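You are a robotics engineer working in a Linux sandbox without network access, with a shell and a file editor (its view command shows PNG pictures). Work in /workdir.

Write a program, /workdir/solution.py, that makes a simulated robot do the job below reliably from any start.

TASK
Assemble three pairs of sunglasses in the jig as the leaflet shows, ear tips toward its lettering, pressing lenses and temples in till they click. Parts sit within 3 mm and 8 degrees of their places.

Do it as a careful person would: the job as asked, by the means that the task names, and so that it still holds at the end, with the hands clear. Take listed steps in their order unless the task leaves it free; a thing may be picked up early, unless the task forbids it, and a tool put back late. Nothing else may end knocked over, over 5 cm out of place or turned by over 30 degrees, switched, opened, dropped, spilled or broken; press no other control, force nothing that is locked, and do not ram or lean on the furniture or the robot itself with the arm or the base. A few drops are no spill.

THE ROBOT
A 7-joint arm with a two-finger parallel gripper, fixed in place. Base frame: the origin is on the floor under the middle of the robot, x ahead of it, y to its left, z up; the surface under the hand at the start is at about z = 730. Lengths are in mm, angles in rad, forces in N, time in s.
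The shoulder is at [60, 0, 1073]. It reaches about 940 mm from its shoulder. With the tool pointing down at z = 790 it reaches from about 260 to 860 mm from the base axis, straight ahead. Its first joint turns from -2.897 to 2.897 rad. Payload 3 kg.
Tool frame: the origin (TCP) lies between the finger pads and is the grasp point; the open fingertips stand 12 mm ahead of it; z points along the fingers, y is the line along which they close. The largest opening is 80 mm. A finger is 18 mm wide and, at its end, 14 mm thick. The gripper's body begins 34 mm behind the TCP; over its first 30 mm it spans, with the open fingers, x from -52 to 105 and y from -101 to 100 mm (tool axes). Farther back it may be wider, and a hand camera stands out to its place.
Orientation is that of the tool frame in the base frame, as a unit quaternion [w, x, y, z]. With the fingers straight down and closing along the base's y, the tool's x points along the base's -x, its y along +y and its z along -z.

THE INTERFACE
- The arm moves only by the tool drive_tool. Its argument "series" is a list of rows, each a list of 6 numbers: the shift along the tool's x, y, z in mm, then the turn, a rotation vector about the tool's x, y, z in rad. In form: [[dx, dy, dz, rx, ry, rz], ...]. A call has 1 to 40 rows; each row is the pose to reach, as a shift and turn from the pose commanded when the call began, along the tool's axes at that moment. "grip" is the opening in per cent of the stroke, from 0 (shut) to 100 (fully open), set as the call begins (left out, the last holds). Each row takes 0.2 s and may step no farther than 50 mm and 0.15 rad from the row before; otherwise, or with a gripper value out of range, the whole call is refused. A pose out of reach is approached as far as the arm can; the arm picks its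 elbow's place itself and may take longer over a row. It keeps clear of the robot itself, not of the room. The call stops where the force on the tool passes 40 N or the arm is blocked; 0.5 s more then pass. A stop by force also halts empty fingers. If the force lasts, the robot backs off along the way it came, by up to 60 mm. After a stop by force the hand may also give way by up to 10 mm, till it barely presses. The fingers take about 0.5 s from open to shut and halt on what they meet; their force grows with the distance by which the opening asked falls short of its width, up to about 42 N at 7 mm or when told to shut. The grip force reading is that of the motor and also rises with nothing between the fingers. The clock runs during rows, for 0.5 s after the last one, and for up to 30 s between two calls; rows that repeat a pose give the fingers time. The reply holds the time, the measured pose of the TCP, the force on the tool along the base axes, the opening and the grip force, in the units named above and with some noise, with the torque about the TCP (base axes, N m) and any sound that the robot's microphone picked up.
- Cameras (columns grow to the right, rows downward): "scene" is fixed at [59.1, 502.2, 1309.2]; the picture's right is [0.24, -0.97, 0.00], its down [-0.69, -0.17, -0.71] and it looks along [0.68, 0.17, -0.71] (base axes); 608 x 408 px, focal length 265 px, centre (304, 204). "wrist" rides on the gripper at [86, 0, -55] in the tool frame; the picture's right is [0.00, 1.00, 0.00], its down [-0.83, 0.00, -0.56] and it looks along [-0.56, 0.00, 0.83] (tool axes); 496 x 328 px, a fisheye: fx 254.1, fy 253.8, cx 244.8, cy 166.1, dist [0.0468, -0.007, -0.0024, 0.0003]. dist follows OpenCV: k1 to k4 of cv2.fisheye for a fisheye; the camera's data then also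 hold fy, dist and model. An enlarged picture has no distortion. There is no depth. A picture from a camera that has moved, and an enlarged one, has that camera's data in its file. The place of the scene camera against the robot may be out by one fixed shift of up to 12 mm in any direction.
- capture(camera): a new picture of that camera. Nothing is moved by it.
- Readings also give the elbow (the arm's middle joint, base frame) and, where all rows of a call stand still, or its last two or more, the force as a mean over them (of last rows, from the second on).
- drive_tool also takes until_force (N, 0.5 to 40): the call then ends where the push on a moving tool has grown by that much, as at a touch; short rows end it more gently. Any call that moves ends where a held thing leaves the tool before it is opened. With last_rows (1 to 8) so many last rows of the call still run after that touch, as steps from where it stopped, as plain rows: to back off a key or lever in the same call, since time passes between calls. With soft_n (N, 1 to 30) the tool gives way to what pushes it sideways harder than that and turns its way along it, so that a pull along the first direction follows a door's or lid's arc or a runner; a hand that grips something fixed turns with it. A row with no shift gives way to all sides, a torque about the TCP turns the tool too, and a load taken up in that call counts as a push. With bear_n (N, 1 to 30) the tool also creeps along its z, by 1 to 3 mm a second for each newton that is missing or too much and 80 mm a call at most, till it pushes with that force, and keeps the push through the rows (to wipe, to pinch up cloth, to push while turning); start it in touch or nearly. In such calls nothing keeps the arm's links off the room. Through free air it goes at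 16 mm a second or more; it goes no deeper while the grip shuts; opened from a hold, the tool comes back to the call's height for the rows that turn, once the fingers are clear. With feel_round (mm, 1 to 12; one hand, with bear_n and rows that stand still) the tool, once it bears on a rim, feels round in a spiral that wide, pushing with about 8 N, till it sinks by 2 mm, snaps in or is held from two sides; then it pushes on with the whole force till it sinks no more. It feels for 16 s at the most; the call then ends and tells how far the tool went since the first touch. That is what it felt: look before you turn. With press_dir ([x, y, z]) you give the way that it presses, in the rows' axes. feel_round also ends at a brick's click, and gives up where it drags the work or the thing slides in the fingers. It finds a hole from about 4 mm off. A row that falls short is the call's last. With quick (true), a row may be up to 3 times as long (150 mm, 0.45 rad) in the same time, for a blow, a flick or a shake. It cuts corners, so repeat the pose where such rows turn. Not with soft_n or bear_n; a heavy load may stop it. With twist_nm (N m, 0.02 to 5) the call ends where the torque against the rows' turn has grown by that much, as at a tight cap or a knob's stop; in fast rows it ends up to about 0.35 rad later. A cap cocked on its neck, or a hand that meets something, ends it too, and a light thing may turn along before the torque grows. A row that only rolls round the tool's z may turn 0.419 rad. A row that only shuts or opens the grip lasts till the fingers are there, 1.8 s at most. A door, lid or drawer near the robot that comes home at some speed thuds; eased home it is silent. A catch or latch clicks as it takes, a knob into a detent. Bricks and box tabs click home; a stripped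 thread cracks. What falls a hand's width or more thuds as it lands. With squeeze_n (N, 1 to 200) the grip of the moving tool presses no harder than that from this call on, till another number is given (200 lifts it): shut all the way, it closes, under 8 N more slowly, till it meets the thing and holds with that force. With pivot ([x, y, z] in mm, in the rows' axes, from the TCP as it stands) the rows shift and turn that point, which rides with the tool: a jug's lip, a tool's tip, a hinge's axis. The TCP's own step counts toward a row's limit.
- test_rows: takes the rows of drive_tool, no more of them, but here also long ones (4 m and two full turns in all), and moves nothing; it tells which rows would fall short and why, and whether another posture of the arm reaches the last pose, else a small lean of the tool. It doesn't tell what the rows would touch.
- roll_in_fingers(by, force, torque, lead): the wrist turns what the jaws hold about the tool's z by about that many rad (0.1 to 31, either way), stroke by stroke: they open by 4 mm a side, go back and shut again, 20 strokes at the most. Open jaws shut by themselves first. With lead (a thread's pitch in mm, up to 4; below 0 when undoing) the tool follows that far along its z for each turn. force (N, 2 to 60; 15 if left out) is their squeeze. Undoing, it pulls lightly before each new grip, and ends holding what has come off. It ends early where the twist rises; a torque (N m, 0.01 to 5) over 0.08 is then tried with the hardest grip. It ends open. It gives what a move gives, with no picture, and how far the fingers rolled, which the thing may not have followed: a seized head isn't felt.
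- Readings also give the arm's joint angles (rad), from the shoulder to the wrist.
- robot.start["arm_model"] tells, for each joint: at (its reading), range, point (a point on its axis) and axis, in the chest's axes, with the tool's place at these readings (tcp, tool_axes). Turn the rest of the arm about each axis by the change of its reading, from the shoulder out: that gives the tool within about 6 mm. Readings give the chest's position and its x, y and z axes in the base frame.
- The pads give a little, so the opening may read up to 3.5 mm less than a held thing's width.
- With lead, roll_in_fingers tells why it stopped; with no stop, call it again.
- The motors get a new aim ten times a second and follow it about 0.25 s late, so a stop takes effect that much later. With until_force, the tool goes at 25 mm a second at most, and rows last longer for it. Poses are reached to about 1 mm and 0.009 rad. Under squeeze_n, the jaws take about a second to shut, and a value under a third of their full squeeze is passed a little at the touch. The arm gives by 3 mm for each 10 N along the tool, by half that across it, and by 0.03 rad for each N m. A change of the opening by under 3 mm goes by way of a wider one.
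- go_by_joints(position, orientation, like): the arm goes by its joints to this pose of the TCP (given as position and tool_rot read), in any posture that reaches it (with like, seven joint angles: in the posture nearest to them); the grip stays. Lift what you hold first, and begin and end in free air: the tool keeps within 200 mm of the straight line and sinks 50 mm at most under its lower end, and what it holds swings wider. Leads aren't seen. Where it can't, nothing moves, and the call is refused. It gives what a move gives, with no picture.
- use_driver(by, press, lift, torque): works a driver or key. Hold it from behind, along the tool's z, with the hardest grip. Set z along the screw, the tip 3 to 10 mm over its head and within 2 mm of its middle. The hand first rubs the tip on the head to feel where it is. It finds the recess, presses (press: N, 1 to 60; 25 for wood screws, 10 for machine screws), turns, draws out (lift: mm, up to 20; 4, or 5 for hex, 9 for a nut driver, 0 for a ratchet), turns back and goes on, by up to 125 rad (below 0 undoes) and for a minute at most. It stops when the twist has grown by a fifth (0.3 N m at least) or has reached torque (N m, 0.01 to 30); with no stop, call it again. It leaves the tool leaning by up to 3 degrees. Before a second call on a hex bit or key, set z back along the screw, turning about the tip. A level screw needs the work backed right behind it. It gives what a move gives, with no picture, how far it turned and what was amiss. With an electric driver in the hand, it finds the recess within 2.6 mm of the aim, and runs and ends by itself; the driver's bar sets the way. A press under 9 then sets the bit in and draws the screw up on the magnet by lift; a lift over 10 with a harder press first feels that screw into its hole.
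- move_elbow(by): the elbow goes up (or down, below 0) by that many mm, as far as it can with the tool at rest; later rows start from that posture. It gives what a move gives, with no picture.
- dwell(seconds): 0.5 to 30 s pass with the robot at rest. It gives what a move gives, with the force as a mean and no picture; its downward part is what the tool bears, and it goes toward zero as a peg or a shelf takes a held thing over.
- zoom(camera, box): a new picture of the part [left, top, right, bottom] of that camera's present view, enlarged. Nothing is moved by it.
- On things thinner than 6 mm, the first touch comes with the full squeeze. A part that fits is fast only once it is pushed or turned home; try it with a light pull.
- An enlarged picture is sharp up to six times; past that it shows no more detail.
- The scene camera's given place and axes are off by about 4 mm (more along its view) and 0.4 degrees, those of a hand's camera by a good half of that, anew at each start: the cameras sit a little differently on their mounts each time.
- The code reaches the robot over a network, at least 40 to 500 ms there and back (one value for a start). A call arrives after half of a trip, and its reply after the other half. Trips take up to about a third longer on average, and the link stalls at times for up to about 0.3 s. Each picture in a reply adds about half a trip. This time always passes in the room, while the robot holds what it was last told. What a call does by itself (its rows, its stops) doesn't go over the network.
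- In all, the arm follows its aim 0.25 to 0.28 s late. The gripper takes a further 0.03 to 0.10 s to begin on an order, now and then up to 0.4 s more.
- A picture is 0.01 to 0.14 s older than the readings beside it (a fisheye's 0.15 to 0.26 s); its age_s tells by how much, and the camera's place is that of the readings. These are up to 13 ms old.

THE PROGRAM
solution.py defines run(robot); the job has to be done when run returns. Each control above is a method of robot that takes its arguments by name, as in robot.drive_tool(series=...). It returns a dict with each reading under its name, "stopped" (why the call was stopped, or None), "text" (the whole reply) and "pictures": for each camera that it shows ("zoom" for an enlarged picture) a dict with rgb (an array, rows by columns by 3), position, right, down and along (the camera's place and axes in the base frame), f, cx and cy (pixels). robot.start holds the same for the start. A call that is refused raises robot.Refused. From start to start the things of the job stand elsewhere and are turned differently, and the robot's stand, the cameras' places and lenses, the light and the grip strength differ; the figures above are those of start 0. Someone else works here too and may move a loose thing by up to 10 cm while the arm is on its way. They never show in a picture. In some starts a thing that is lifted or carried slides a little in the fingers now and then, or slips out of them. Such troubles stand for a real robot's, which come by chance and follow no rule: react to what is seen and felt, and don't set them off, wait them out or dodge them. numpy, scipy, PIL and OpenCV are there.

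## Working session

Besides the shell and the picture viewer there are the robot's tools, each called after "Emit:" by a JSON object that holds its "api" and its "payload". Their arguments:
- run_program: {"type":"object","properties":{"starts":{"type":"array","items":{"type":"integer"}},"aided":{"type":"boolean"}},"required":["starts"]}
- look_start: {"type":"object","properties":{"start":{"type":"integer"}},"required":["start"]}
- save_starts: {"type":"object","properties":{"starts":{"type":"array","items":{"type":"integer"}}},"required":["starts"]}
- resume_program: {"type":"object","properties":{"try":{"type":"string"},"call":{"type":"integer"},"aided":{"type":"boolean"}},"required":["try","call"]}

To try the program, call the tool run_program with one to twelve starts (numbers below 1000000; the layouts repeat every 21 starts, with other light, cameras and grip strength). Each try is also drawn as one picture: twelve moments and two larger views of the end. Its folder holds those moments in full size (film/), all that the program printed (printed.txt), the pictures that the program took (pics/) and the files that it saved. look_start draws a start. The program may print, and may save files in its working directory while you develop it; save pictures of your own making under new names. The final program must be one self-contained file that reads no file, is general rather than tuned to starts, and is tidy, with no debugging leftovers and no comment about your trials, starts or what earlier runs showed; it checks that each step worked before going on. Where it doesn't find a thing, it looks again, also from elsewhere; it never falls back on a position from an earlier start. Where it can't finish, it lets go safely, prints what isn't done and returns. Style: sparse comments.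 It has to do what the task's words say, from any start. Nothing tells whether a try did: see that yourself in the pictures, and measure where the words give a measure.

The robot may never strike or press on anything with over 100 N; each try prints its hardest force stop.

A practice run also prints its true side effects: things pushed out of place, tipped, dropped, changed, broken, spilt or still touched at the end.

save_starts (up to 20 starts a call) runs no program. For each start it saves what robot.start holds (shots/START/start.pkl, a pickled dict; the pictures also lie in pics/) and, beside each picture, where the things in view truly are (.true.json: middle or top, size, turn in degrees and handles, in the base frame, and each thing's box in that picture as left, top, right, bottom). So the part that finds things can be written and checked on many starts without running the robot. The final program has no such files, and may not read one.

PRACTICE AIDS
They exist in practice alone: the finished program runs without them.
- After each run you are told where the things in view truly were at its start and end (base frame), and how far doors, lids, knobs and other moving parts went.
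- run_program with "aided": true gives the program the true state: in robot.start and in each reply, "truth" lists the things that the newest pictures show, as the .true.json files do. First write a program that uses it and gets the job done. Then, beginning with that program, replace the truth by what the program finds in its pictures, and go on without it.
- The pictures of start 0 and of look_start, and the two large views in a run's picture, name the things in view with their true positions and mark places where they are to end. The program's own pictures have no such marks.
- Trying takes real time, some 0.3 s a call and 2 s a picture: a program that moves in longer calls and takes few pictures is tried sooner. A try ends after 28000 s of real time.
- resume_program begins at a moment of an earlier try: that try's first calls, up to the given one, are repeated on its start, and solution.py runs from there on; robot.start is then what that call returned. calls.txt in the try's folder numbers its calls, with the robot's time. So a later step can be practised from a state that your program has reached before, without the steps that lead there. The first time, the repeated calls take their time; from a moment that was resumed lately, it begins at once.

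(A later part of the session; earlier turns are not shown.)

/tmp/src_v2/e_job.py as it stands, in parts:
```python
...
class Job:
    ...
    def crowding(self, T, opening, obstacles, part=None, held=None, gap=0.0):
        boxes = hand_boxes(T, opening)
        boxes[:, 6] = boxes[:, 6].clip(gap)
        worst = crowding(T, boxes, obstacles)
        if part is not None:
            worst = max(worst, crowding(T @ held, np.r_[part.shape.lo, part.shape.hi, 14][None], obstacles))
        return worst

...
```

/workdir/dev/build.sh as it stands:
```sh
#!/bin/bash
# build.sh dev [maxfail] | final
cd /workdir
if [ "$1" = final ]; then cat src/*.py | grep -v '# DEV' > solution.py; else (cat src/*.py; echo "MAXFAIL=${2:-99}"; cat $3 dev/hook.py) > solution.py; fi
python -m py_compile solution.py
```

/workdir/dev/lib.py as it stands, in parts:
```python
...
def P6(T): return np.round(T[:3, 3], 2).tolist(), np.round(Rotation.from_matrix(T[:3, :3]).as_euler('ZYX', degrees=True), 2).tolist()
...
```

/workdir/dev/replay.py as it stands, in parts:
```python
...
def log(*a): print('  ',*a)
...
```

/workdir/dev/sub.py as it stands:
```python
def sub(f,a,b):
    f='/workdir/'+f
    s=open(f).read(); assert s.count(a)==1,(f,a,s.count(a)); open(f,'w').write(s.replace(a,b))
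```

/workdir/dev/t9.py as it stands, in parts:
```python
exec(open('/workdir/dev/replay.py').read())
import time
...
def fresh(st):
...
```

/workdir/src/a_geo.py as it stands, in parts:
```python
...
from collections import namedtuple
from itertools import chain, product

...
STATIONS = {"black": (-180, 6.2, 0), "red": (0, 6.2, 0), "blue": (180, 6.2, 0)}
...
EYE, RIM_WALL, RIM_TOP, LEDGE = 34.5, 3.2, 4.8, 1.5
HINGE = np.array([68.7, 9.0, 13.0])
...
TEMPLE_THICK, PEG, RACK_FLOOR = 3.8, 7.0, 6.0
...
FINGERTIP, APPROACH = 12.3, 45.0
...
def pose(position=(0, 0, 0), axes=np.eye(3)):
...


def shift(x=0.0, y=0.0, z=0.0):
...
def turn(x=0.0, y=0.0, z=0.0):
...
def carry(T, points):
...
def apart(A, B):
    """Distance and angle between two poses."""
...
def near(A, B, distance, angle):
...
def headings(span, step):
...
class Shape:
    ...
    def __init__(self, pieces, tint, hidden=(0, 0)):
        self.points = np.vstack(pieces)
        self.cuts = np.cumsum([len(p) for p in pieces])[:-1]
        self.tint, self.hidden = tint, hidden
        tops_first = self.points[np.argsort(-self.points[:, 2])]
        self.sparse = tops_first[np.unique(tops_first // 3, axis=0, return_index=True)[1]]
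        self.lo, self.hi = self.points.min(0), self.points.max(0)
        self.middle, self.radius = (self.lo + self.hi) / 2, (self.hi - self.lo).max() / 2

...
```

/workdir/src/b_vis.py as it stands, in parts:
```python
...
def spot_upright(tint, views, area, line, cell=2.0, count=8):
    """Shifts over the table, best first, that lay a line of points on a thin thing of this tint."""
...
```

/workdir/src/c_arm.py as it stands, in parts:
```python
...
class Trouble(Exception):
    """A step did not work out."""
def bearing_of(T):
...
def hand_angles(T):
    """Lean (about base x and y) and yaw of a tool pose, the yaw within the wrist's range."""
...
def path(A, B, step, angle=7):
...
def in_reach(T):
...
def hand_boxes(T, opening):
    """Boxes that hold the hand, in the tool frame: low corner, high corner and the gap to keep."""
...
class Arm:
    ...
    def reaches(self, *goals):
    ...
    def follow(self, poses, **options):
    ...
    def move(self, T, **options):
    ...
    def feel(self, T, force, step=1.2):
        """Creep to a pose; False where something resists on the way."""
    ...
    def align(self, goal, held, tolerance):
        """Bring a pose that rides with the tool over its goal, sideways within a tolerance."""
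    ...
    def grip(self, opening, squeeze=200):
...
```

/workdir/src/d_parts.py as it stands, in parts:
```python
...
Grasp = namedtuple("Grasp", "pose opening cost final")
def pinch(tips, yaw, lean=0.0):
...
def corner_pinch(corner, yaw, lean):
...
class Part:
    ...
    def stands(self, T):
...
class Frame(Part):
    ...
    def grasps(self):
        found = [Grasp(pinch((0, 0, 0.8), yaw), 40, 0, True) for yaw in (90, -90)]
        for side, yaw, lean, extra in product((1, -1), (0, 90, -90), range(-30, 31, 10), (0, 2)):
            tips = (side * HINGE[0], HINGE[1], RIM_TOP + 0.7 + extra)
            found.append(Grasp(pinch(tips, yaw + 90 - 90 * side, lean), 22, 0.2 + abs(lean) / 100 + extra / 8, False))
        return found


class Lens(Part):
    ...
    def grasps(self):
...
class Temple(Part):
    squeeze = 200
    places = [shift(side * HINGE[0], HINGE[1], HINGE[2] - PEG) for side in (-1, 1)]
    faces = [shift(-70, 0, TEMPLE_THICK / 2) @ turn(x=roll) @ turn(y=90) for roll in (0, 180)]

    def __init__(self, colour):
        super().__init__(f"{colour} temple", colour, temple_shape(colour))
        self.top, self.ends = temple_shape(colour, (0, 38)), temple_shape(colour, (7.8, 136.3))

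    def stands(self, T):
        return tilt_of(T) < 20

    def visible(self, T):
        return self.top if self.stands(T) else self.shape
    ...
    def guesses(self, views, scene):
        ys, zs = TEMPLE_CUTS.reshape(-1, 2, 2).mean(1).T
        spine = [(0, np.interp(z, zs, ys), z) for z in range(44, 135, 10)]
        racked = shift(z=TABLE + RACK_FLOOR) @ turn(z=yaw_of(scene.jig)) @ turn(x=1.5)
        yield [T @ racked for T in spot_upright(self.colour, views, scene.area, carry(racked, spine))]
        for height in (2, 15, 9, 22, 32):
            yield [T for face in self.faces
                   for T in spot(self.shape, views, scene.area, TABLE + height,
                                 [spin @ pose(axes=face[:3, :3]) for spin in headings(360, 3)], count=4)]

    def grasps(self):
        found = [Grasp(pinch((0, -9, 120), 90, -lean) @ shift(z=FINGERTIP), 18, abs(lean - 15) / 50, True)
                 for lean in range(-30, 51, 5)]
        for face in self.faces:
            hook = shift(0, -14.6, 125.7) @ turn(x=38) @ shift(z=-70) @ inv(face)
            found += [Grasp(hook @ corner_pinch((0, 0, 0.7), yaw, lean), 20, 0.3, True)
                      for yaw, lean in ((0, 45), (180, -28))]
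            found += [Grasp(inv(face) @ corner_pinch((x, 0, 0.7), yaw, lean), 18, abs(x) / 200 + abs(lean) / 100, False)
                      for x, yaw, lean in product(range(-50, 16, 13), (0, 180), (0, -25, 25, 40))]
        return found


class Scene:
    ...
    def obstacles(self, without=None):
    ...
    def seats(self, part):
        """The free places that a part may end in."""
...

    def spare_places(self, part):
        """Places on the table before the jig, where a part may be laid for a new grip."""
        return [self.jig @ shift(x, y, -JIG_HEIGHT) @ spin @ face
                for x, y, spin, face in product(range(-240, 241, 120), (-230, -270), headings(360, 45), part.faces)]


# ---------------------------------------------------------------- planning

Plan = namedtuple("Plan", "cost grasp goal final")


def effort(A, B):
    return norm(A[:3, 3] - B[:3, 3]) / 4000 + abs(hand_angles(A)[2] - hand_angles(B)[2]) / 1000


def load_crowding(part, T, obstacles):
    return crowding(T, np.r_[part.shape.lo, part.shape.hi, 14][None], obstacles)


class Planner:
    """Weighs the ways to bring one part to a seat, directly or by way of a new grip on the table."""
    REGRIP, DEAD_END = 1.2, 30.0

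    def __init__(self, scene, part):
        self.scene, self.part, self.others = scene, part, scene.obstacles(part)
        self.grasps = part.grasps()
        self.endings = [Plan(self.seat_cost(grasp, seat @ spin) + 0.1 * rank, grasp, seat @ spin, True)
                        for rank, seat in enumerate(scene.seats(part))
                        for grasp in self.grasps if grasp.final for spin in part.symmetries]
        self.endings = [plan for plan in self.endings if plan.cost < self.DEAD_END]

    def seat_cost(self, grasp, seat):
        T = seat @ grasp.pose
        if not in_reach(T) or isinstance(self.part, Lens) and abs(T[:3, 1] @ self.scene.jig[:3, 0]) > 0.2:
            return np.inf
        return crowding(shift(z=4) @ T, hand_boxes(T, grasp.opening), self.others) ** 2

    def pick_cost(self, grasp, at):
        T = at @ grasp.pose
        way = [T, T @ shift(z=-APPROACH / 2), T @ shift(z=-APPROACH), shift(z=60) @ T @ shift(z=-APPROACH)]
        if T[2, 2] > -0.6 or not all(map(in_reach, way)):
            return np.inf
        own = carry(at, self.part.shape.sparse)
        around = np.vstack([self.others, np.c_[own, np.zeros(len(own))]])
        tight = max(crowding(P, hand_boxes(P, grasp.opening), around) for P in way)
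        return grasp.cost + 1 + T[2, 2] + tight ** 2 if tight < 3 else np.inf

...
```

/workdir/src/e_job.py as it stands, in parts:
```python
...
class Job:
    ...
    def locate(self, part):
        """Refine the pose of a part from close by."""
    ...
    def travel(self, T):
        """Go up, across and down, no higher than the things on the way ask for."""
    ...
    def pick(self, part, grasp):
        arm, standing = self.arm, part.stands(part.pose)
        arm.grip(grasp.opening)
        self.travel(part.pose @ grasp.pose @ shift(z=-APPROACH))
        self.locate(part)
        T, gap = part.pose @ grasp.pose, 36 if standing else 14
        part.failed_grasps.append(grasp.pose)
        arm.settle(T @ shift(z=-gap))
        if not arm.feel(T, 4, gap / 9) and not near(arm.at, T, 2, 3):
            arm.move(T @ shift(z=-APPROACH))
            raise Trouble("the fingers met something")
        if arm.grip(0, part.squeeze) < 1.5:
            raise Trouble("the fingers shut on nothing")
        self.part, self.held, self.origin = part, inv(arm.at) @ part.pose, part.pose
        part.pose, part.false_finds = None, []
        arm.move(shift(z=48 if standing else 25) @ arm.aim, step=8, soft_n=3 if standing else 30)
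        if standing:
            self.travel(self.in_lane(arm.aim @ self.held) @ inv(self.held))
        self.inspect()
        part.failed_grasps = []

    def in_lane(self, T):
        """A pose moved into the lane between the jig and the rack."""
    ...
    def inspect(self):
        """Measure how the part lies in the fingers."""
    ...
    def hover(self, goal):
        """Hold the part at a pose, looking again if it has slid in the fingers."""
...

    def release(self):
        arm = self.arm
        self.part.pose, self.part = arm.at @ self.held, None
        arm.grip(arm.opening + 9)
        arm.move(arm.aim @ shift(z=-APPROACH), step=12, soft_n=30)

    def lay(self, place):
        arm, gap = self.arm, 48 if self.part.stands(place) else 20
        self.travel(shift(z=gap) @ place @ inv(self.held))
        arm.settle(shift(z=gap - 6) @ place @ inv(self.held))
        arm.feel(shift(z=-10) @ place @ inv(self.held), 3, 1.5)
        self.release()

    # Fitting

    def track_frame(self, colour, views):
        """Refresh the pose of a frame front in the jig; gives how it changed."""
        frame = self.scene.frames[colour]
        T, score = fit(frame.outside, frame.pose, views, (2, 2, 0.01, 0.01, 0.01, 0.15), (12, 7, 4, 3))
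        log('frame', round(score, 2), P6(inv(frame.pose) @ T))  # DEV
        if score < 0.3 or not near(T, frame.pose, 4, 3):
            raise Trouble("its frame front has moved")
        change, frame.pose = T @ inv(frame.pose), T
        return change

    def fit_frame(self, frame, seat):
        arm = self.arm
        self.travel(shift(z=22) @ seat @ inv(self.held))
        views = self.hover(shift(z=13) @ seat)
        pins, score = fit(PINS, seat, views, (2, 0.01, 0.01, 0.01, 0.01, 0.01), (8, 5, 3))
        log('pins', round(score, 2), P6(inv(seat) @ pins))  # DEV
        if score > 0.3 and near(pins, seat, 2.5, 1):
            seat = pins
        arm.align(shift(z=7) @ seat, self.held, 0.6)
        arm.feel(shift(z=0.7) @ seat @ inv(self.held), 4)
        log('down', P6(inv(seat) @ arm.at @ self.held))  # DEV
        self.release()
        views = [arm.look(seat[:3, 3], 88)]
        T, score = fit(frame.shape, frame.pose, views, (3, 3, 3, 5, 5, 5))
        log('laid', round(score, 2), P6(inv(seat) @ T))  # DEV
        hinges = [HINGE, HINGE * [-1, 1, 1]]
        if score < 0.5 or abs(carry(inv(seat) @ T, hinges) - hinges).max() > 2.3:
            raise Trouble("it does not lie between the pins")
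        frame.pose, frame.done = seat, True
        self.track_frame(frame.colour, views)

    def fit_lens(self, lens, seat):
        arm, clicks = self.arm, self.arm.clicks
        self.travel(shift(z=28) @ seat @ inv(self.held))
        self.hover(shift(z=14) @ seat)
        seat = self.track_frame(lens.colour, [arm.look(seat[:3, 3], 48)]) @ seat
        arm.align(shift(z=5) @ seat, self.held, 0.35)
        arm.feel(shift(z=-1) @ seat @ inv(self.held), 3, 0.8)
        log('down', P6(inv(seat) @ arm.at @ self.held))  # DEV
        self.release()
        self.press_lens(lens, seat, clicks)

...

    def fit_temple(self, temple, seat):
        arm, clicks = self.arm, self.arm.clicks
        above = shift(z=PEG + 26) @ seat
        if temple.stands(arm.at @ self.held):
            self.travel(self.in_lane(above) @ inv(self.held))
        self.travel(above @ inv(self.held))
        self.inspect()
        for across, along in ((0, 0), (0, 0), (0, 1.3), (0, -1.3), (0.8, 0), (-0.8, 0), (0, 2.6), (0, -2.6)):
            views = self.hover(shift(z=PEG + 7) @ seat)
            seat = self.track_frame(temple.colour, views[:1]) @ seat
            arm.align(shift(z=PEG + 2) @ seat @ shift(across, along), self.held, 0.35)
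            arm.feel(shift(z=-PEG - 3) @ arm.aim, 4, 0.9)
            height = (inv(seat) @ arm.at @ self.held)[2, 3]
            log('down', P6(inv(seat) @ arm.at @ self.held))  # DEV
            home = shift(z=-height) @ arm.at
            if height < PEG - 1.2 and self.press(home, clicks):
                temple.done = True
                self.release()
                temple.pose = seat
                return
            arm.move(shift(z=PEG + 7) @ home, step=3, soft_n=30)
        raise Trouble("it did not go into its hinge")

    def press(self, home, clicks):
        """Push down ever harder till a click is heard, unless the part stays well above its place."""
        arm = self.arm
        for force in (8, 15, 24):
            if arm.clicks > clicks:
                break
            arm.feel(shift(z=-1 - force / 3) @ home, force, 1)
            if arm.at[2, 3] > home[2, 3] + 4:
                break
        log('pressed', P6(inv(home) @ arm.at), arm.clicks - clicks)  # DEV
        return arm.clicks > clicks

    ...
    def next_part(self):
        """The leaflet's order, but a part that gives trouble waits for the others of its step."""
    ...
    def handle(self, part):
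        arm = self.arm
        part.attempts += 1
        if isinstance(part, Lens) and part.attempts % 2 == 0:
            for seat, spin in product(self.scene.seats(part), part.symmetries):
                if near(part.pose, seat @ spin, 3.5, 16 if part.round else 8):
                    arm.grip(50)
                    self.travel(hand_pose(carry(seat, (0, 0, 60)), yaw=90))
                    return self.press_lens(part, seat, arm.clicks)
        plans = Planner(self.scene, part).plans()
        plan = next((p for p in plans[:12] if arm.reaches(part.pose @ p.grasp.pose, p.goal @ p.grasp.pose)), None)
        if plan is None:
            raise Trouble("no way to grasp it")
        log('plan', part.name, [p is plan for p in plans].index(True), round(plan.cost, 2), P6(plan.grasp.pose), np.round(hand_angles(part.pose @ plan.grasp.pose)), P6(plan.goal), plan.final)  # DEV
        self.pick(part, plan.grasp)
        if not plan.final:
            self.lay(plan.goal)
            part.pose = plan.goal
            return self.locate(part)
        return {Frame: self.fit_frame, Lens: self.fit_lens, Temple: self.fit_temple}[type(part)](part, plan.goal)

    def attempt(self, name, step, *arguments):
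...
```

```bash
cd /workdir && cp -r src /tmp/src_v3 && python - <<'E'
exec(open('dev/sub.py').read())
sub('src/a_geo.py','''        self.middle, self.radius = (self.lo + self.hi) / 2, (self.hi - self.lo).max() / 2''',
'''        self.middle, self.radius = (self.lo + self.hi) * [0, 0, 0.5], (self.hi - self.lo).max() / 2''')
sub('src/d_parts.py','''        for side, yaw, lean, extra in product((1, -1), (0, 90, -90), range(-30, 31, 10), (0, 2)):
            tips = (side * HINGE[0], HINGE[1], RIM_TOP + 0.7 + extra)
            found.append(Grasp(pinch(tips, yaw + 90 - 90 * side, lean), 22, 0.2 + abs(lean) / 100 + extra / 8, False))
''','''        for side, yaw, lean, extra in product((1, -1), (0, 90, -90, 180), range(-40, 41, 10), (0, 2)):
            tips = (side * HINGE[0], HINGE[1], RIM_TOP + 0.7 + extra)
            cost = 0.2 + abs(lean) / 100 + extra / 8 + 0.5 * (yaw == 180)
            found.append(Grasp(pinch(tips, yaw + 90 - 90 * side, lean), 22, cost, False))
''')
sub('src/d_parts.py','''        for face in self.faces:
            hook = shift(0, -14.6, 125.7) @ turn(x=38) @ shift(z=-70) @ inv(face)
            found += [Grasp(hook @ corner_pinch((0, 0, 0.7), yaw, lean), 20, 0.3, True)
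                      for yaw, lean in ((0, 45), (180, -28))]
            found += [Grasp(inv(face) @ corner_pinch((x, 0, 0.7), yaw, lean), 18, abs(x) / 200 + abs(lean) / 100, False)
                      for x, yaw, lean in product(range(-50, 16, 13), (0, 180), (0, -25, 25, 40))]
        return found
''','''        # One that lies is gripped across its width; only a hand that leans far can stand it up.
        for face, x, yaw, lean in product(self.faces, range(-50, 16, 13), (0, 180), (0, -25, 25, 40)):
            found.append(Grasp(inv(face) @ corner_pinch((x, 0, 0.6), yaw, lean), 16,
                               abs(x) / 200 + abs(lean) / 100, yaw == 0 and lean == 40 and x > -20))
        return found
''')
sub('src/d_parts.py','''        yield [T @ racked for T in spot_upright(self.colour, views, scene.area, carry(racked, spine))]
''','''        yield [T @ racked for T in spot_upright(self.colour, views, scene.area, carry(racked, spine))]
        yield [T @ self.loose for T in scene.sockets()]
''')
sub('src/d_parts.py','''for roll in (0, 180)]
''','''for roll in (0, 180)]
    loose = turn(x=3)
''')
sub('src/d_parts.py','''    def spare_places(self, part):''','''    def sockets(self):
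        """Both ways in which a temple can stand in each free hinge."""
        return [seat @ spin for temple in self.temples[::2] for seat in self.seats(Temple(temple.colour))
                for spin in headings(360, 180)]

    def spare_places(self, part):''')
s=open('src/d_parts.py').read()
s=s.replace('''[seat @ spin for temple in self.temples[::2] for seat in self.seats(Temple(temple.colour))
                for spin in headings(360, 180)]''','''[seat @ spin for colour in STATIONS for seat in self.seats(Temple(colour)) for spin in headings(360, 180)]''')
i=s.index('# ---------------------------------------------------------------- planning')
s=s[:i]+'''# ---------------------------------------------------------------- planning

Plan = namedtuple("Plan", "cost grasp goal final")


def strain(T):
    return max(0.0, abs(hand_angles(T)[2] - bearing_of(T) - 20) - 100) / 100 if in_reach(T) else np.inf


def effort(A, B):
    return norm(A[:3, 3] - B[:3, 3]) / 4000 + abs(hand_angles(A)[2] - hand_angles(B)[2]) / 1000


def load_crowding(part, T, obstacles):
    return crowding(T, np.r_[part.shape.lo, part.shape.hi, 14][None], obstacles)


def cheapest(plans, limit=np.inf):
    return sorted((plan for plan in plans if plan.cost < limit), key=lambda plan: plan.cost)


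class Planner:
    """Weighs the ways to bring one part to a seat, directly or by way of a new grip."""
    REGRIP, DEAD_END = 1.2, 30.0

    def __init__(self, scene, part, reaches):
        self.scene, self.part, self.reaches, self.others = scene, part, reaches, scene.obstacles(part)
        self.grasps = part.grasps()
        goals = [(0.1 * rank, seat @ spin, True) for rank, seat in enumerate(scene.seats(part))
                 for spin in part.symmetries]
        if isinstance(part, Temple) and not part.stands(part.pose):
            goals += [(self.REGRIP, socket, False) for socket in scene.sockets()]
        self.endings = cheapest((Plan(cost + grasp.cost + self.seat_cost(grasp, goal), grasp, goal, final)
                                 for cost, goal, final in goals for grasp in self.grasps if grasp.final), self.DEAD_END)

    def seat_cost(self, grasp, seat):
        T = seat @ grasp.pose
        if isinstance(self.part, Lens) and abs(T[:3, 1] @ self.scene.jig[:3, 0]) > 0.2:
            return np.inf
        return strain(T) + crowding(shift(z=4) @ T, hand_boxes(T, grasp.opening), self.others) ** 2

    def pick_cost(self, grasp, at):
        T = at @ grasp.pose
        way = [T, T @ shift(z=-APPROACH / 2), T @ shift(z=-APPROACH), shift(z=60) @ T @ shift(z=-APPROACH)]
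        if T[2, 2] > -0.6 or not all(map(in_reach, way)):
            return np.inf
        own = carry(at, self.part.shape.sparse)
        around = np.vstack([self.others, np.c_[own, np.zeros(len(own))]])
        tight = max(crowding(P, hand_boxes(P, grasp.opening), around) for P in way)
        failures = sum(near(T, other, 8, 15) for other in self.part.failed_grasps)
        return 1 + T[2, 2] + strain(T) + 0.4 * failures + tight ** 2 if tight < 3 else np.inf

    def direct(self, at, endings):
        return [plan._replace(cost=plan.cost + self.pick_cost(plan.grasp, at)
                              + effort(at @ plan.grasp.pose, plan.goal @ plan.grasp.pose)) for plan in endings]

    def aside(self):
        part, plans = self.part, []
        picks = cheapest(Plan(g.cost + self.pick_cost(g, part.pose), g, None, False) for g in self.grasps)
        picks = list(islice((pick for pick in picks if self.reaches(part.pose @ pick.grasp.pose)), 4))
        for place in self.scene.spare_places(part):
            if load_crowding(part, shift(z=14) @ place, self.others + [0, 0, 14, 10]) > 0.5:
                continue
            from_above = [plan for plan in self.endings if (place @ plan.grasp.pose)[2, 2] < -0.6]
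            later = min([plan.cost for plan in self.direct(place, from_above[:6])] + [self.DEAD_END])
            for cost, grasp, _, _ in picks:
                cost += self.pick_cost(grasp, place) / 4 + effort(part.pose @ grasp.pose, place @ grasp.pose)
                plans.append(Plan(cost + self.REGRIP + later, grasp, place, False))
        return plans

    def feasible(self, plans):
        return next((plan for plan in plans[:20]
                     if self.reaches(self.part.pose @ plan.grasp.pose, plan.goal @ plan.grasp.pose)), None)

    def best(self):
        direct = self.direct(self.part.pose, self.endings)
        limit = self.DEAD_END if self.scene.seats(self.part) else np.inf
        return self.feasible(cheapest(direct, self.REGRIP)) or self.feasible(cheapest(direct + self.aside(), limit))
'''
open('src/d_parts.py','w').write(s)
sub('src/a_geo.py','from itertools import chain, product','from itertools import chain, islice, product')
sub('src/e_job.py','''        plans = Planner(self.scene, part).plans()
        plan = next((p for p in plans[:12] if arm.reaches(part.pose @ p.grasp.pose, p.goal @ p.grasp.pose)), None)
''','''        plan = Planner(self.scene, part, arm.reaches).best()
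''')
sub('src/e_job.py','''[p is plan for p in plans].index(True), ''','')
sub('src/e_job.py','part.failed_grasps.append(grasp.pose)','part.failed_grasps.append(T)')
sub('src/e_job.py','''        if not plan.final:
            self.lay(plan.goal)
            part.pose = plan.goal
            return self.locate(part)
        return {Frame: self.fit_frame, Lens: self.fit_lens, Temple: self.fit_temple}[type(part)](part, plan.goal)
''','''        fitting = {Frame: self.fit_frame, Lens: self.fit_lens, Temple: self.fit_temple}[type(part)]
        return (fitting if plan.final else self.set_aside)(part, plan.goal)
''')
s=open('src/e_job.py').read()
i,j=s.index('    def fit_temple'),s.index('    def press(self')
s=s[:i]+'''    def enter_hinge(self, temple, seat):
        """Bring the peg of the held temple halfway into a hinge; gives the tool's pose for the full depth."""
        arm, above = self.arm, shift(z=PEG + 26) @ seat
        if temple.stands(arm.at @ self.held):
            self.travel(self.in_lane(above) @ inv(self.held))
        self.travel(above @ inv(self.held))
        self.inspect()
        for across, along in ((0, 0), (0, 0), (0, 1.5), (0, -1.5), (1, 0), (-1, 0), (0, 3), (0, -3), (2, 0), (-2, 0)):
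            views = self.hover(shift(z=PEG + 7) @ seat)
            seat = self.track_frame(self.scene.frame_at(seat), views[:1]) @ seat
            arm.align(shift(z=PEG + 2) @ seat @ shift(across, along), self.held, 0.35)
            arm.feel(shift(z=2.5 - (inv(seat) @ arm.at @ self.held)[2, 3]) @ arm.aim, 4, 0.9)
            height = (inv(seat) @ arm.at @ self.held)[2, 3]
            log('down', P6(inv(seat) @ arm.at @ self.held))  # DEV
            home = shift(z=-height) @ arm.at
            if height < PEG - 1.5:
                return home
            arm.move(shift(z=PEG + 7) @ home, step=3, soft_n=30)
        raise Trouble("it did not go into the hinge")

    def fit_temple(self, temple, seat):
        clicks = self.arm.clicks
        for _ in range(3):
            if self.press(self.enter_hinge(temple, seat), clicks):
                temple.done = True
                self.release(seat)
                return
            self.arm.move(shift(z=PEG + 7) @ self.arm.aim, step=3, soft_n=3)
        raise Trouble("it did not click")

'''+s[j:]
open('src/e_job.py','w').write(s)
sub('src/e_job.py','''    def release(self):
        arm = self.arm
        self.part.pose, self.part = arm.at @ self.held, None
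''','''    def release(self, rest=None):
        arm = self.arm
        self.part.pose, self.part = arm.at @ self.held if rest is None else rest, None
''')
sub('src/e_job.py','''        arm.feel(shift(z=-10) @ place @ inv(self.held), 3, 1.5)
        self.release()
''','''        arm.feel(shift(z=-10) @ place @ inv(self.held), 3, 1.5)
        self.release(place)

    def set_aside(self, part, place):
        if part.stands(place):
            self.enter_hinge(part, place)
            self.release(place @ part.loose)
        else:
            self.lay(place)
        self.locate(part)
''')
sub('src/e_job.py','''    def track_frame(self, colour, views):
        """Refresh the pose of a frame front in the jig; gives how it changed."""
        frame = self.scene.frames[colour]
''','''    def track_frame(self, frame, views):
        """Refresh the pose of a frame front in the jig; gives how it changed."""
''')
sub('src/e_job.py','self.track_frame(frame.colour, views)','self.track_frame(frame, views)')
sub('src/e_job.py','self.track_frame(lens.colour, ','self.track_frame(self.scene.frame_at(seat), ')
sub('src/d_parts.py','''    def sockets(self):''','''    def frame_at(self, T):
        return min((frame for frame in self.frames.values() if frame.done), key=lambda frame: apart(frame.pose, T))

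    def sockets(self):''')
E
cat > dev/t10.py <<'E'
__name__='x'; exec(open('/workdir/dev/t9.py').read())
import sys
ok=lambda *a:True
for st in map(int,sys.argv[1:]):
    j,sc=fresh(st); print(st,sc.jig[1,3])
    while (p:=j.next_part()):
        p.attempts+=1
        if p in sc.temples:
            keep=p.pose; out=[]
            for f in p.faces:
                t=time.time()
                p.pose=shift(585,sc.jig[1,3]-60,730)@turn(z=85)@f; s=''
                for _ in range(4):
                    b=Planner(sc,p,ok).best()
                    if not b: s+=' NONE'; break
                    s+=f' {"seat" if b.final else "park"}{b.cost:.1f} {np.round(hand_angles(p.pose@b.grasp.pose)).astype(int)}>{np.round(hand_angles(b.goal@b.grasp.pose)).astype(int)} y{b.goal[1,3]-sc.jig[1,3]:.0f}'; p.pose=b.goal
                    if b.final: break
                print('  ',p.name[:3],' '.join(s.split()),round(time.time()-t),flush=True)
            p.pose=keep
        b=Planner(sc,p,ok).best(); p.pose=b.goal; p.done=b.final
E
cat dev/lib.py | head -8; export OMP_NUM_THREADS=1 OPENBLAS_NUM_THREADS=1; python dev/t10.py 2 3 > /tmp/a.txt & python dev/t10.py 14 5; wait; cat /tmp/a.txt
```

```text
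import glob,sys,pickle,json
sys.path.insert(0,'/workdir/dev')
from vw import load
for _f in sorted(glob.glob('/workdir/src/*.py')): exec(compile(open(_f).read(),_f,'exec'))
def P6(T): return np.round(T[:3, 3], 2).tolist(), np.round(Rotation.from_matrix(T[:3, :3]).as_euler('ZYX', degrees=True), 2).tolist()
def views_of(run,err=None):
    V,start=load(run)
    w,x,y,z=start['tool_rot']; at=pose(start['position'],Rotation.from_quat([x,y,z,w]).as_matrix())
14 125.09
   bla park2.0 [-40 3 85]>[50 0 90] y-69 seat0.8 [ 0 15 180]>[ 0 -15 0] y249 16
   bla seat0.9 [-40 3 85]>[50 0 90] y249 2
   bla park2.0 [-40 3 85]>[50 0 90] y-69 seat0.8 [ 0 15 180]>[ 0 -15 0] y111 17
   bla seat0.8 [-40 3 85]>[50 0 90] y111 1
   red seat2.1 [-40 3 85]>[-50 0 -90] y-69 16
   red seat1.2 [-40 3 85]>[50 0 90] y-69 1
   red park2.8 [-40 3 85]>[50 0 90] y-69 seat0.8 [ 0 15 180]>[ 0 -15 0] y-69 17
   red seat1.6 [-40 3 85]>[50 0 90] y-69 17
   blu park2.7 [25 -2 85]>[-25 0 -90] y-170 seat0.8 [ 40 0 -90]>[-50 0 -90] y-249 16
   blu park2.5 [25 -2 85]>[25 0 90] y-190 seat0.7 [-40 0 90]>[50 0 90] y-111 16
   blu park21.5 [-25 2 85]>[-25 0 90] y-190 park19.2 [-40 0 90]>[50 0 90] y-249 seat0.9 [ 0 15 180]>[ 0 -15 0] y-249 15
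   blu park20.3 [-25 2 85]>[-25 0 90] y-190 seat18.0 [-40 0 90]>[50 0 90] y-249 14
5 175.07
   bla park2.0 [-40 3 85]>[50 0 90] y-69 seat0.8 [ 0 15 180]>[ 0 -15 0] y249 12
   bla seat0.9 [-40 3 85]>[50 0 90] y249 2
   bla park2.0 [-40 3 85]>[50 0 90] y-69 seat0.8 [ 0 15 180]>[ 0 -15 0] y111 12
   bla seat0.8 [-40 3 85]>[50 0 90] y111 1
   red seat2.1 [-40 3 85]>[-50 0 -90] y-69 12
   red seat1.2 [-40 3 85]>[50 0 90] y-69 1
   red park2.8 [-40 3 85]>[50 0 90] y-69 seat0.7 [ 0 15 180]>[ 0 -15 0] y-69 13
   red seat1.6 [-40 3 85]>[50 0 90] y-69 11
   blu park2.5 [ 0 0 85]>[ 0 0 -90] y-170 seat0.9 [ 40 0 -90]>[-50 0 -90] y-249 14
   blu park2.2 [ 0 0 85]>[ 0 0 90] y-70 seat0.7 [-40 0 90]>[50 0 90] y-111 12
   blu NONE 3
   blu NONE 3
2 275.49
   bla park2.0 [-40 3 85]>[50 0 90] y-69 seat0.7 [ 0 15 180]>[ 0 -15 0] y249 14
   bla seat0.9 [-40 3 85]>[50 0 90] y249 2
   bla park2.0 [-40 3 85]>[50 0 90] y-69 seat0.7 [ 0 15 180]>[ 0 -15 0] y111 15
   bla seat0.8 [-40 3 85]>[50 0 90] y111 1
   red park2.3 [-40 3 85]>[50 0 90] y-69 seat0.7 [ 0 15 180]>[ 0 -15 0] y69 15
   red seat1.2 [-40 3 85]>[50 0 90] y-69 1
   red park3.4 [ 0 0 85]>[ 0 0 90] y-190 park1.9 [-40 0 90]>[50 0 90] y-111 seat0.7 [ 0 15 180]>[ 0 -15 0] y69 29
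   red park3.4 [ 0 0 85]>[ 0 0 90] y-190 park1.9 [-40 0 90]>[50 0 90] y-111 seat0.4 [0 0 0]>[0 0 0] y69 27
   blu park2.6 [ 0 0 85]>[ 0 0 -45] y-71 seat1.0 [ 28 28 -45]>[-50 0 -90] y-249 14
   blu park2.2 [ 0 0 85]>[ 0 0 90] y-190 seat0.7 [-40 0 90]>[50 0 90] y-111 15
   blu NONE 2
   blu NONE 2
3 175.57
   bla park2.0 [-40 3 85]>[50 0 90] y-69 seat0.8 [ 0 15 180]>[ 0 -15 0] y249 10
   bla seat0.9 [-40 3 85]>[50 0 90] y249 2
   bla park2.0 [-40 3 85]>[50 0 90] y-69 seat0.8 [ 0 15 180]>[ 0 -15 0] y111 11
   bla seat0.8 [-40 3 85]>[50 0 90] y111 1
   red seat2.1 [-40 3 85]>[-50 0 -90] y-69 11
   red seat1.2 [-40 3 85]>[50 0 90] y-69 2
   red park2.8 [-40 3 85]>[50 0 90] y-69 seat0.7 [ 0 15 180]>[ 0 -15 0] y-69 11
   red seat1.6 [-40 3 85]>[50 0 90] y-69 12
   blu park2.5 [ 0 0 85]>[ 0 0 90] y-310 seat1.0 [-40 0 90]>[-50 0 -90] y-249 11
   blu park2.2 [ 0 0 85]>[ 0 0 90] y-70 seat0.7 [-40 0 90]>[50 0 90] y-111 13
   blu NONE 3
   blu NONE 2
```

```bash
cd /workdir && python - <<'E'
exec(open('dev/sub.py').read())
sub('src/d_parts.py','''lean == 40 and x > -20))
        return found
''','''lean == 40 and x > -20))
        bend = shift(0, -6.5, 113.2) @ turn(x=28) @ shift(z=-70)
        return found + [Grasp(bend @ inv(face) @ corner_pinch((0, 0, 0.6), 0, 45), 18, 0.8, True) for face in self.faces]
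''')
sub('src/d_parts.py','from_above[:6]','from_above[:8]')
E
sed -i 's/if p in sc.temples:/if p in sc.temples[-2:]:/' dev/t10.py
export OMP_NUM_THREADS=1 OPENBLAS_NUM_THREADS=1; python dev/t10.py 2 3 > /tmp/a.txt & python dev/t10.py 14 5; wait; cat /tmp/a.txt
cat > dev/inj.py <<'E'

# ---- practice: drop chosen parts on the way (DROPS: {(type, nth pick): nth travel})
_pick, _travel = Job.pick, Job.travel
_count = {}
def pick(self, part, grasp):
    k = type(part).__name__
    self._due = None
    if part.attempts == 1:
        _count[k] = _count.get(k, 0) + 1
        self._due = DROPS.get((k, _count[k]))
    _pick(self, part, grasp)
def travel(self, T):
    if self.part and getattr(self, '_due', None) is not None:
        if self._due < 1:
            rng = np.random.default_rng(int(abs(self.arm.at[1, 3]) * 10)); arm = self.arm
            z = max(arm.aim[2, 3], T[2, 3]) + (0 if isinstance(self.part, Temple) else 30)
            A, B = (shift(z=z - P[2, 3]) @ P for P in (arm.aim, T))
            arm.move(A); way = path(A, B, 30); k = rng.integers(0, len(way))
            self._due = None
            if k: arm.follow(way[:k])
            log('INJECT', self.part.name, P6(arm.at))
            arm.follow(way[k:k + 2], grip=(arm.opening + 8) / 0.8); arm.grip(0)
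            raise Trouble('practice drop')
        self._due -= 1
    _travel(self, T)
Job.pick, Job.travel = pick, travel
E
(echo "DROPS={('Temple',1):1,('Temple',3):1,('Temple',6):1}"; cat dev/inj.py) > /tmp/x.py; dev/build.sh dev 12 /tmp/x.py
```

```text
14 125.09
   blu park2.7 [25 -2 85]>[-25 0 -90] y-170 seat0.8 [ 40 0 -90]>[-50 0 -90] y-249 20
   blu park2.5 [25 -2 85]>[25 0 90] y-190 seat0.7 [-40 0 90]>[50 0 90] y-111 19
   blu park4.7 [-25 2 85]>[-25 0 90] y-190 park2.4 [-40 21 62]>[46 22 78] y-249 seat0.9 [ 0 15 180]>[ 0 -15 0] y-249 22
   blu park3.5 [-25 2 85]>[-25 0 90] y-190 seat1.2 [-40 -21 118]>[ 47 -22 102] y-249 9
5 175.07
   blu park2.5 [ 0 0 85]>[ 0 0 -90] y-170 seat0.9 [ 40 0 -90]>[-50 0 -90] y-249 14
   blu park2.2 [ 0 0 85]>[ 0 0 90] y-70 seat0.7 [-40 0 90]>[50 0 90] y-111 16
   blu park4.7 [-25 2 85]>[-25 0 90] y-190 park2.4 [-40 21 62]>[46 22 78] y-249 seat0.9 [ 0 15 180]>[ 0 -15 0] y-249 10
   blu park3.5 [-25 2 85]>[-25 0 90] y-190 seat1.2 [-40 -21 118]>[ 47 -22 102] y-249 5
2 275.49
   blu park2.6 [ 0 0 85]>[ 0 0 -45] y-71 seat1.0 [ 28 28 -45]>[-50 0 -90] y-249 18
   blu park2.2 [ 0 0 85]>[ 0 0 90] y-190 seat0.7 [-40 0 90]>[50 0 90] y-111 17
   blu park4.7 [-25 2 85]>[-25 0 90] y-310 park2.4 [-40 21 62]>[46 22 78] y-249 seat0.8 [ 0 15 180]>[ 0 -15 0] y-249 12
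   blu park3.5 [-25 2 85]>[-25 0 90] y-190 seat1.2 [-40 -21 118]>[ 47 -22 102] y-249 5
3 175.57
   blu park2.5 [ 0 0 85]>[ 0 0 90] y-310 seat1.0 [-40 0 90]>[-50 0 -90] y-249 14
   blu park2.2 [ 0 0 85]>[ 0 0 90] y-70 seat0.7 [-40 0 90]>[50 0 90] y-111 12
   blu park4.7 [-25 2 85]>[-25 0 90] y-190 park2.4 [-40 21 62]>[46 22 78] y-249 seat0.9 [ 0 15 180]>[ 0 -15 0] y-249 9
   blu park3.5 [-25 2 85]>[-25 0 90] y-190 seat1.2 [-40 -21 118]>[ 46 -22 102] y-249 4
```

Emit:
{"api": "run_program", "payload": {"starts": [3,1,4,6], "aided": true}}

```text
start 3: the program ran to its end; ended at 1421 s after 1151 calls; force stops 0; side effects: none; picture: runs/019_start3/film.png
truly, at the start (base frame, mm): black frame front middle [662.0, 138.0, 748.0], turned -69.0 degrees; red frame front middle [665.0, -34.0, 748.0], turned 107.0 degrees; blue frame front middle [755.0, 443.0, 745.0], turned 57.0 degrees; square sun lens middle [531.0, 291.0, 754.0], turned -102.0 degrees; square sun lens middle [479.0, 56.0, 754.0], turned -102.0 degrees; round sun lens middle [548.0, 369.0, 754.0], turned -102.0 degrees; round sun lens middle [496.0, 134.0, 754.0], turned -102.0 degrees; oval sun lens middle [514.0, 212.0, 754.0], turned -102.0 degrees; oval sun lens middle [462.0, -22.0, 754.0], turned -102.0 degrees; black temple middle [817.0, 172.0, 804.0], turned -92.0 degrees; black temple middle [810.0, -8.0, 804.0], turned -92.0 degrees; red temple middle [822.0, 292.0, 804.0], turned -92.0 degrees; red temple middle [812.0, 52.0, 804.0], turned -92.0 degrees; blue temple middle [819.0, 232.0, 804.0], turned -92.0 degrees; blue temple middle [815.0, 112.0, 804.0], turned -92.0 degrees; lens board middle [505.0, 173.0, 741.0], turned -102.0 degrees
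truly, at the end (base frame, mm): black frame front middle [660.0, 355.0, 748.0], turned -90.0 degrees; red frame front middle [660.0, 175.0, 748.0], turned -90.0 degrees; blue frame front middle [660.0, -5.0, 748.0], turned -90.0 degrees; square sun lens middle [660.0, 390.0, 746.0], turned -90.0 degrees; square sun lens middle [660.0, 321.0, 746.0], turned -90.0 degrees; round sun lens middle [660.0, 209.0, 746.0], turned -101.0 degrees; round sun lens middle [660.0, 140.0, 746.0], turned -101.0 degrees; oval sun lens middle [660.0, 29.0, 746.0], turned -90.0 degrees; oval sun lens middle [660.0, -40.0, 746.0], turned -89.0 degrees; black temple middle [655.0, 397.0, 742.0], turned -88.0 degrees; black temple middle [658.0, 424.0, 817.0], turned -90.0 degrees; red temple middle [669.0, 289.0, 748.0], turned -87.0 degrees; red temple middle [658.0, 244.0, 817.0], turned -90.0 degrees; blue temple middle [658.0, 63.0, 817.0], turned -90.0 degrees; blue temple middle [668.0, -66.0, 740.0], turned -85.0 degrees; mirror sign middle [467.0, 633.0, 784.0], turned 0.0 degrees
black temple: practice drop
black temple: no way to grasp it
black temple: no way to grasp it
black temple: no way to grasp it
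red temple: practice drop
blue temple: practice drop
looking about: a pose is out of reach
looking about: a pose is out of reach
looking about: a pose is out of reach
black temple: no way to grasp it
looking about: a pose is out of reach
looking about: a pose is out of reach
looking about: a pose is out of reach
aborted

start 1: the program ran to its end; ended at 2549 s after 1970 calls; force stops 0; side effects: none; picture: runs/019_start1/film.png
truly, at the start (base frame, mm): black frame front middle [453.0, 182.0, 736.0], turned -75.0 degrees; red frame front middle [696.0, -95.0, 750.0], turned 58.0 degrees; blue frame front middle [721.0, 310.0, 750.0], turned -63.0 degrees; square sun lens middle [556.0, 335.0, 754.0], turned -94.0 degrees; square sun lens middle [540.0, 96.0, 754.0], turned -94.0 degrees; round sun lens middle [562.0, 415.0, 754.0], turned -94.0 degrees; round sun lens middle [545.0, 176.0, 754.0], turned -94.0 degrees; oval sun lens middle [551.0, 255.0, 754.0], turned -94.0 degrees; oval sun lens middle [534.0, 16.0, 754.0], turned -94.0 degrees; black temple middle [822.0, 173.0, 804.0], turned -89.0 degrees; black temple middle [825.0, -7.0, 804.0], turned -89.0 degrees; red temple middle [819.0, 293.0, 804.0], turned -89.0 degrees; red temple middle [824.0, 53.0, 804.0], turned -89.0 degrees; blue temple middle [821.0, 233.0, 804.0], turned -89.0 degrees; blue temple middle [823.0, 113.0, 804.0], turned -89.0 degrees; lens board middle [548.0, 215.0, 741.0], turned -94.0 degrees
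truly, at the end (base frame, mm): black frame front middle [659.0, 306.0, 748.0], turned -90.0 degrees; red frame front middle [660.0, 125.0, 748.0], turned -90.0 degrees; blue frame front middle [660.0, -54.0, 748.0], turned -90.0 degrees; square sun lens middle [660.0, 340.0, 746.0], turned -90.0 degrees; square sun lens middle [659.0, 271.0, 746.0], turned -90.0 degrees; round sun lens middle [660.0, 159.0, 746.0], turned -94.0 degrees; round sun lens middle [660.0, 90.0, 746.0], turned -93.0 degrees; oval sun lens middle [660.0, -20.0, 746.0], turned -89.0 degrees; oval sun lens middle [660.0, -89.0, 746.0], turned -90.0 degrees; black temple middle [652.0, 180.0, 744.0], turned -81.0 degrees; black temple middle [658.0, 374.0, 817.0], turned -90.0 degrees; red temple middle [658.0, 191.0, 817.0], turned -78.0 degrees; red temple middle [658.0, 56.0, 817.0], turned -89.0 degrees; blue temple middle [658.0, 14.0, 817.0], turned -91.0 degrees; blue temple middle [667.0, -93.0, 745.0], turned -88.0 degrees; green bottle middle [580.0, -220.0, 768.0], turned -95.0 degrees
black temple: practice drop
black temple: no way to grasp it
black temple: no way to grasp it
solution.py:805: UserWarning: Gimbal lock detected. Setting third angle to zero since it is not possible to uniquely determine all angles.
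  self.search(part, views)
black temple: no way to grasp it
red temple: practice drop
red temple: it did not click
blue temple: practice drop
blue temple: no way to grasp it
blue temple: no way to grasp it
blue temple: no way to grasp it
black temple: no way to grasp it
black temple: no way to grasp it
black temple: no way to grasp it
aborted

start 4: the program ran to its end; ended at 1942 s after 1253 calls; force stops 3, the hardest at 58 N; side effects: none; picture: runs/019_start4/film.png
truly, at the start (base frame, mm): black frame front middle [440.0, 355.0, 736.0], turned 115.0 degrees; red frame front middle [753.0, -50.0, 750.0], turned 179.0 degrees; blue frame front middle [728.0, 238.0, 750.0], turned 113.0 degrees; square sun lens middle [571.0, 331.0, 754.0], turned -91.0 degrees; square sun lens middle [567.0, 91.0, 754.0], turned -91.0 degrees; round sun lens middle [572.0, 411.0, 754.0], turned -91.0 degrees; round sun lens middle [569.0, 171.0, 754.0], turned -91.0 degrees; oval sun lens middle [570.0, 251.0, 754.0], turned -91.0 degrees; oval sun lens middle [566.0, 11.0, 754.0], turned -91.0 degrees; black temple middle [823.0, 255.0, 804.0], turned -90.0 degrees; black temple middle [823.0, 75.0, 804.0], turned -90.0 degrees; red temple middle [823.0, 375.0, 804.0], turned -90.0 degrees; red temple middle [823.0, 135.0, 804.0], turned -90.0 degrees; blue temple middle [823.0, 315.0, 804.0], turned -90.0 degrees; blue temple middle [823.0, 195.0, 804.0], turned -90.0 degrees; forked post middle [312.0, 692.0, 804.0], turned -90.0 degrees
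truly, at the end (base frame, mm): black frame front middle [660.0, 405.0, 748.0], turned -90.0 degrees; red frame front middle [660.0, 225.0, 748.0], turned -90.0 degrees; blue frame front middle [660.0, 45.0, 748.0], turned -90.0 degrees; square sun lens middle [660.0, 440.0, 746.0], turned -90.0 degrees; square sun lens middle [660.0, 371.0, 746.0], turned -90.0 degrees; round sun lens middle [660.0, 260.0, 746.0], turned -89.0 degrees; round sun lens middle [660.0, 191.0, 746.0], turned -93.0 degrees; oval sun lens middle [660.0, 80.0, 746.0], turned -89.0 degrees; oval sun lens middle [660.0, 11.0, 746.0], turned -90.0 degrees; black temple middle [657.0, 316.0, 745.0], turned -94.0 degrees; black temple middle [659.0, 474.0, 817.0], turned -90.0 degrees; red temple middle [657.0, 350.0, 745.0], turned -93.0 degrees; red temple middle [658.0, 294.0, 817.0], turned -90.0 degrees; blue temple middle [658.0, 114.0, 817.0], turned -90.0 degrees; blue temple middle [660.0, 153.0, 745.0], turned 2.0 degrees; lens board middle [569.0, 211.0, 741.0], turned -91.0 degrees
black frame front: it does not lie between the pins
black temple: practice drop
black temple: stopped in row 5: the force on the tool passed its limit at 40 N (the readings are from after the stop)
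black temple: stopped in row 5: the force on the tool passed its limit at 58 N (the readings are from after the stop)
black temple: stopped in row 5: the force on the tool passed its limit at 40 N (the readings are from after the stop)
red temple: practice drop
blue temple: practice drop
looking about: a pose is out of reach
looking about: a pose is out of reach
looking about: a pose is out of reach
black temple: no way to grasp it
looking about: a pose is out of reach
looking about: a pose is out of reach
aborted

start 6: the program ran to its end; ended at 1209 s after 917 calls; force stops 0; side effects: none; picture: runs/019_start6/film.png
truly, at the start (base frame, mm): black frame front middle [695.0, 170.0, 750.0], turned -37.0 degrees; red frame front middle [726.0, 2.0, 750.0], turned -104.0 degrees; blue frame front middle [694.0, 360.0, 750.0], turned -7.0 degrees; square sun lens middle [554.0, 431.0, 754.0], turned -97.0 degrees; square sun lens middle [524.0, 193.0, 754.0], turned -97.0 degrees; round sun lens middle [564.0, 511.0, 754.0], turned -97.0 degrees; round sun lens middle [534.0, 273.0, 754.0], turned -97.0 degrees; oval sun lens middle [544.0, 352.0, 754.0], turned -97.0 degrees; oval sun lens middle [514.0, 114.0, 754.0], turned -97.0 degrees; black temple middle [813.0, 229.0, 804.0], turned -87.0 degrees; black temple middle [823.0, 50.0, 804.0], turned -87.0 degrees; red temple middle [806.0, 349.0, 804.0], turned -87.0 degrees; red temple middle [820.0, 110.0, 804.0], turned -87.0 degrees; blue temple middle [809.0, 289.0, 804.0], turned -87.0 degrees; blue temple middle [816.0, 169.0, 804.0], turned -87.0 degrees; green bottle middle [580.0, -120.0, 768.0], turned -95.0 degrees
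truly, at the end (base frame, mm): black frame front middle [660.0, 406.0, 748.0], turned -90.0 degrees; red frame front middle [660.0, 225.0, 748.0], turned -90.0 degrees; blue frame front middle [660.0, 46.0, 748.0], turned -90.0 degrees; square sun lens middle [660.0, 440.0, 746.0], turned -90.0 degrees; square sun lens middle [660.0, 371.0, 746.0], turned -90.0 degrees; round sun lens middle [660.0, 260.0, 746.0], turned -98.0 degrees; round sun lens middle [660.0, 191.0, 746.0], turned -99.0 degrees; oval sun lens middle [660.0, 80.0, 746.0], turned -90.0 degrees; oval sun lens middle [660.0, 11.0, 746.0], turned 90.0 degrees; black temple middle [657.0, 356.0, 747.0], turned -42.0 degrees; black temple middle [658.0, 337.0, 817.0], turned -90.0 degrees; red temple middle [645.0, 277.0, 749.0], turned -180.0 degrees; red temple middle [819.0, 110.0, 804.0], turned -87.0 degrees; blue temple middle [809.0, 289.0, 804.0], turned -87.0 degrees; blue temple middle [815.0, 169.0, 804.0], turned -87.0 degrees; lens board middle [539.0, 312.0, 741.0], turned -97.0 degrees
black temple: practice drop
solution.py:1227: UserWarning: Gimbal lock detected. Setting third angle to zero since it is not possible to uniquely determine all angles.
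  step(*arguments)
black temple: the fingers met something
black temple: the fingers met something
looking about: a pose is out of reach
looking about: a pose is out of reach
looking about: a pose is out of reach
black temple: a pose is out of reach
looking about: a pose is out of reach
looking about: a pose is out of reach
looking about: a pose is out of reach
red temple: practice drop
looking about: a pose is out of reach
looking about: a pose is out of reach
aborted
```

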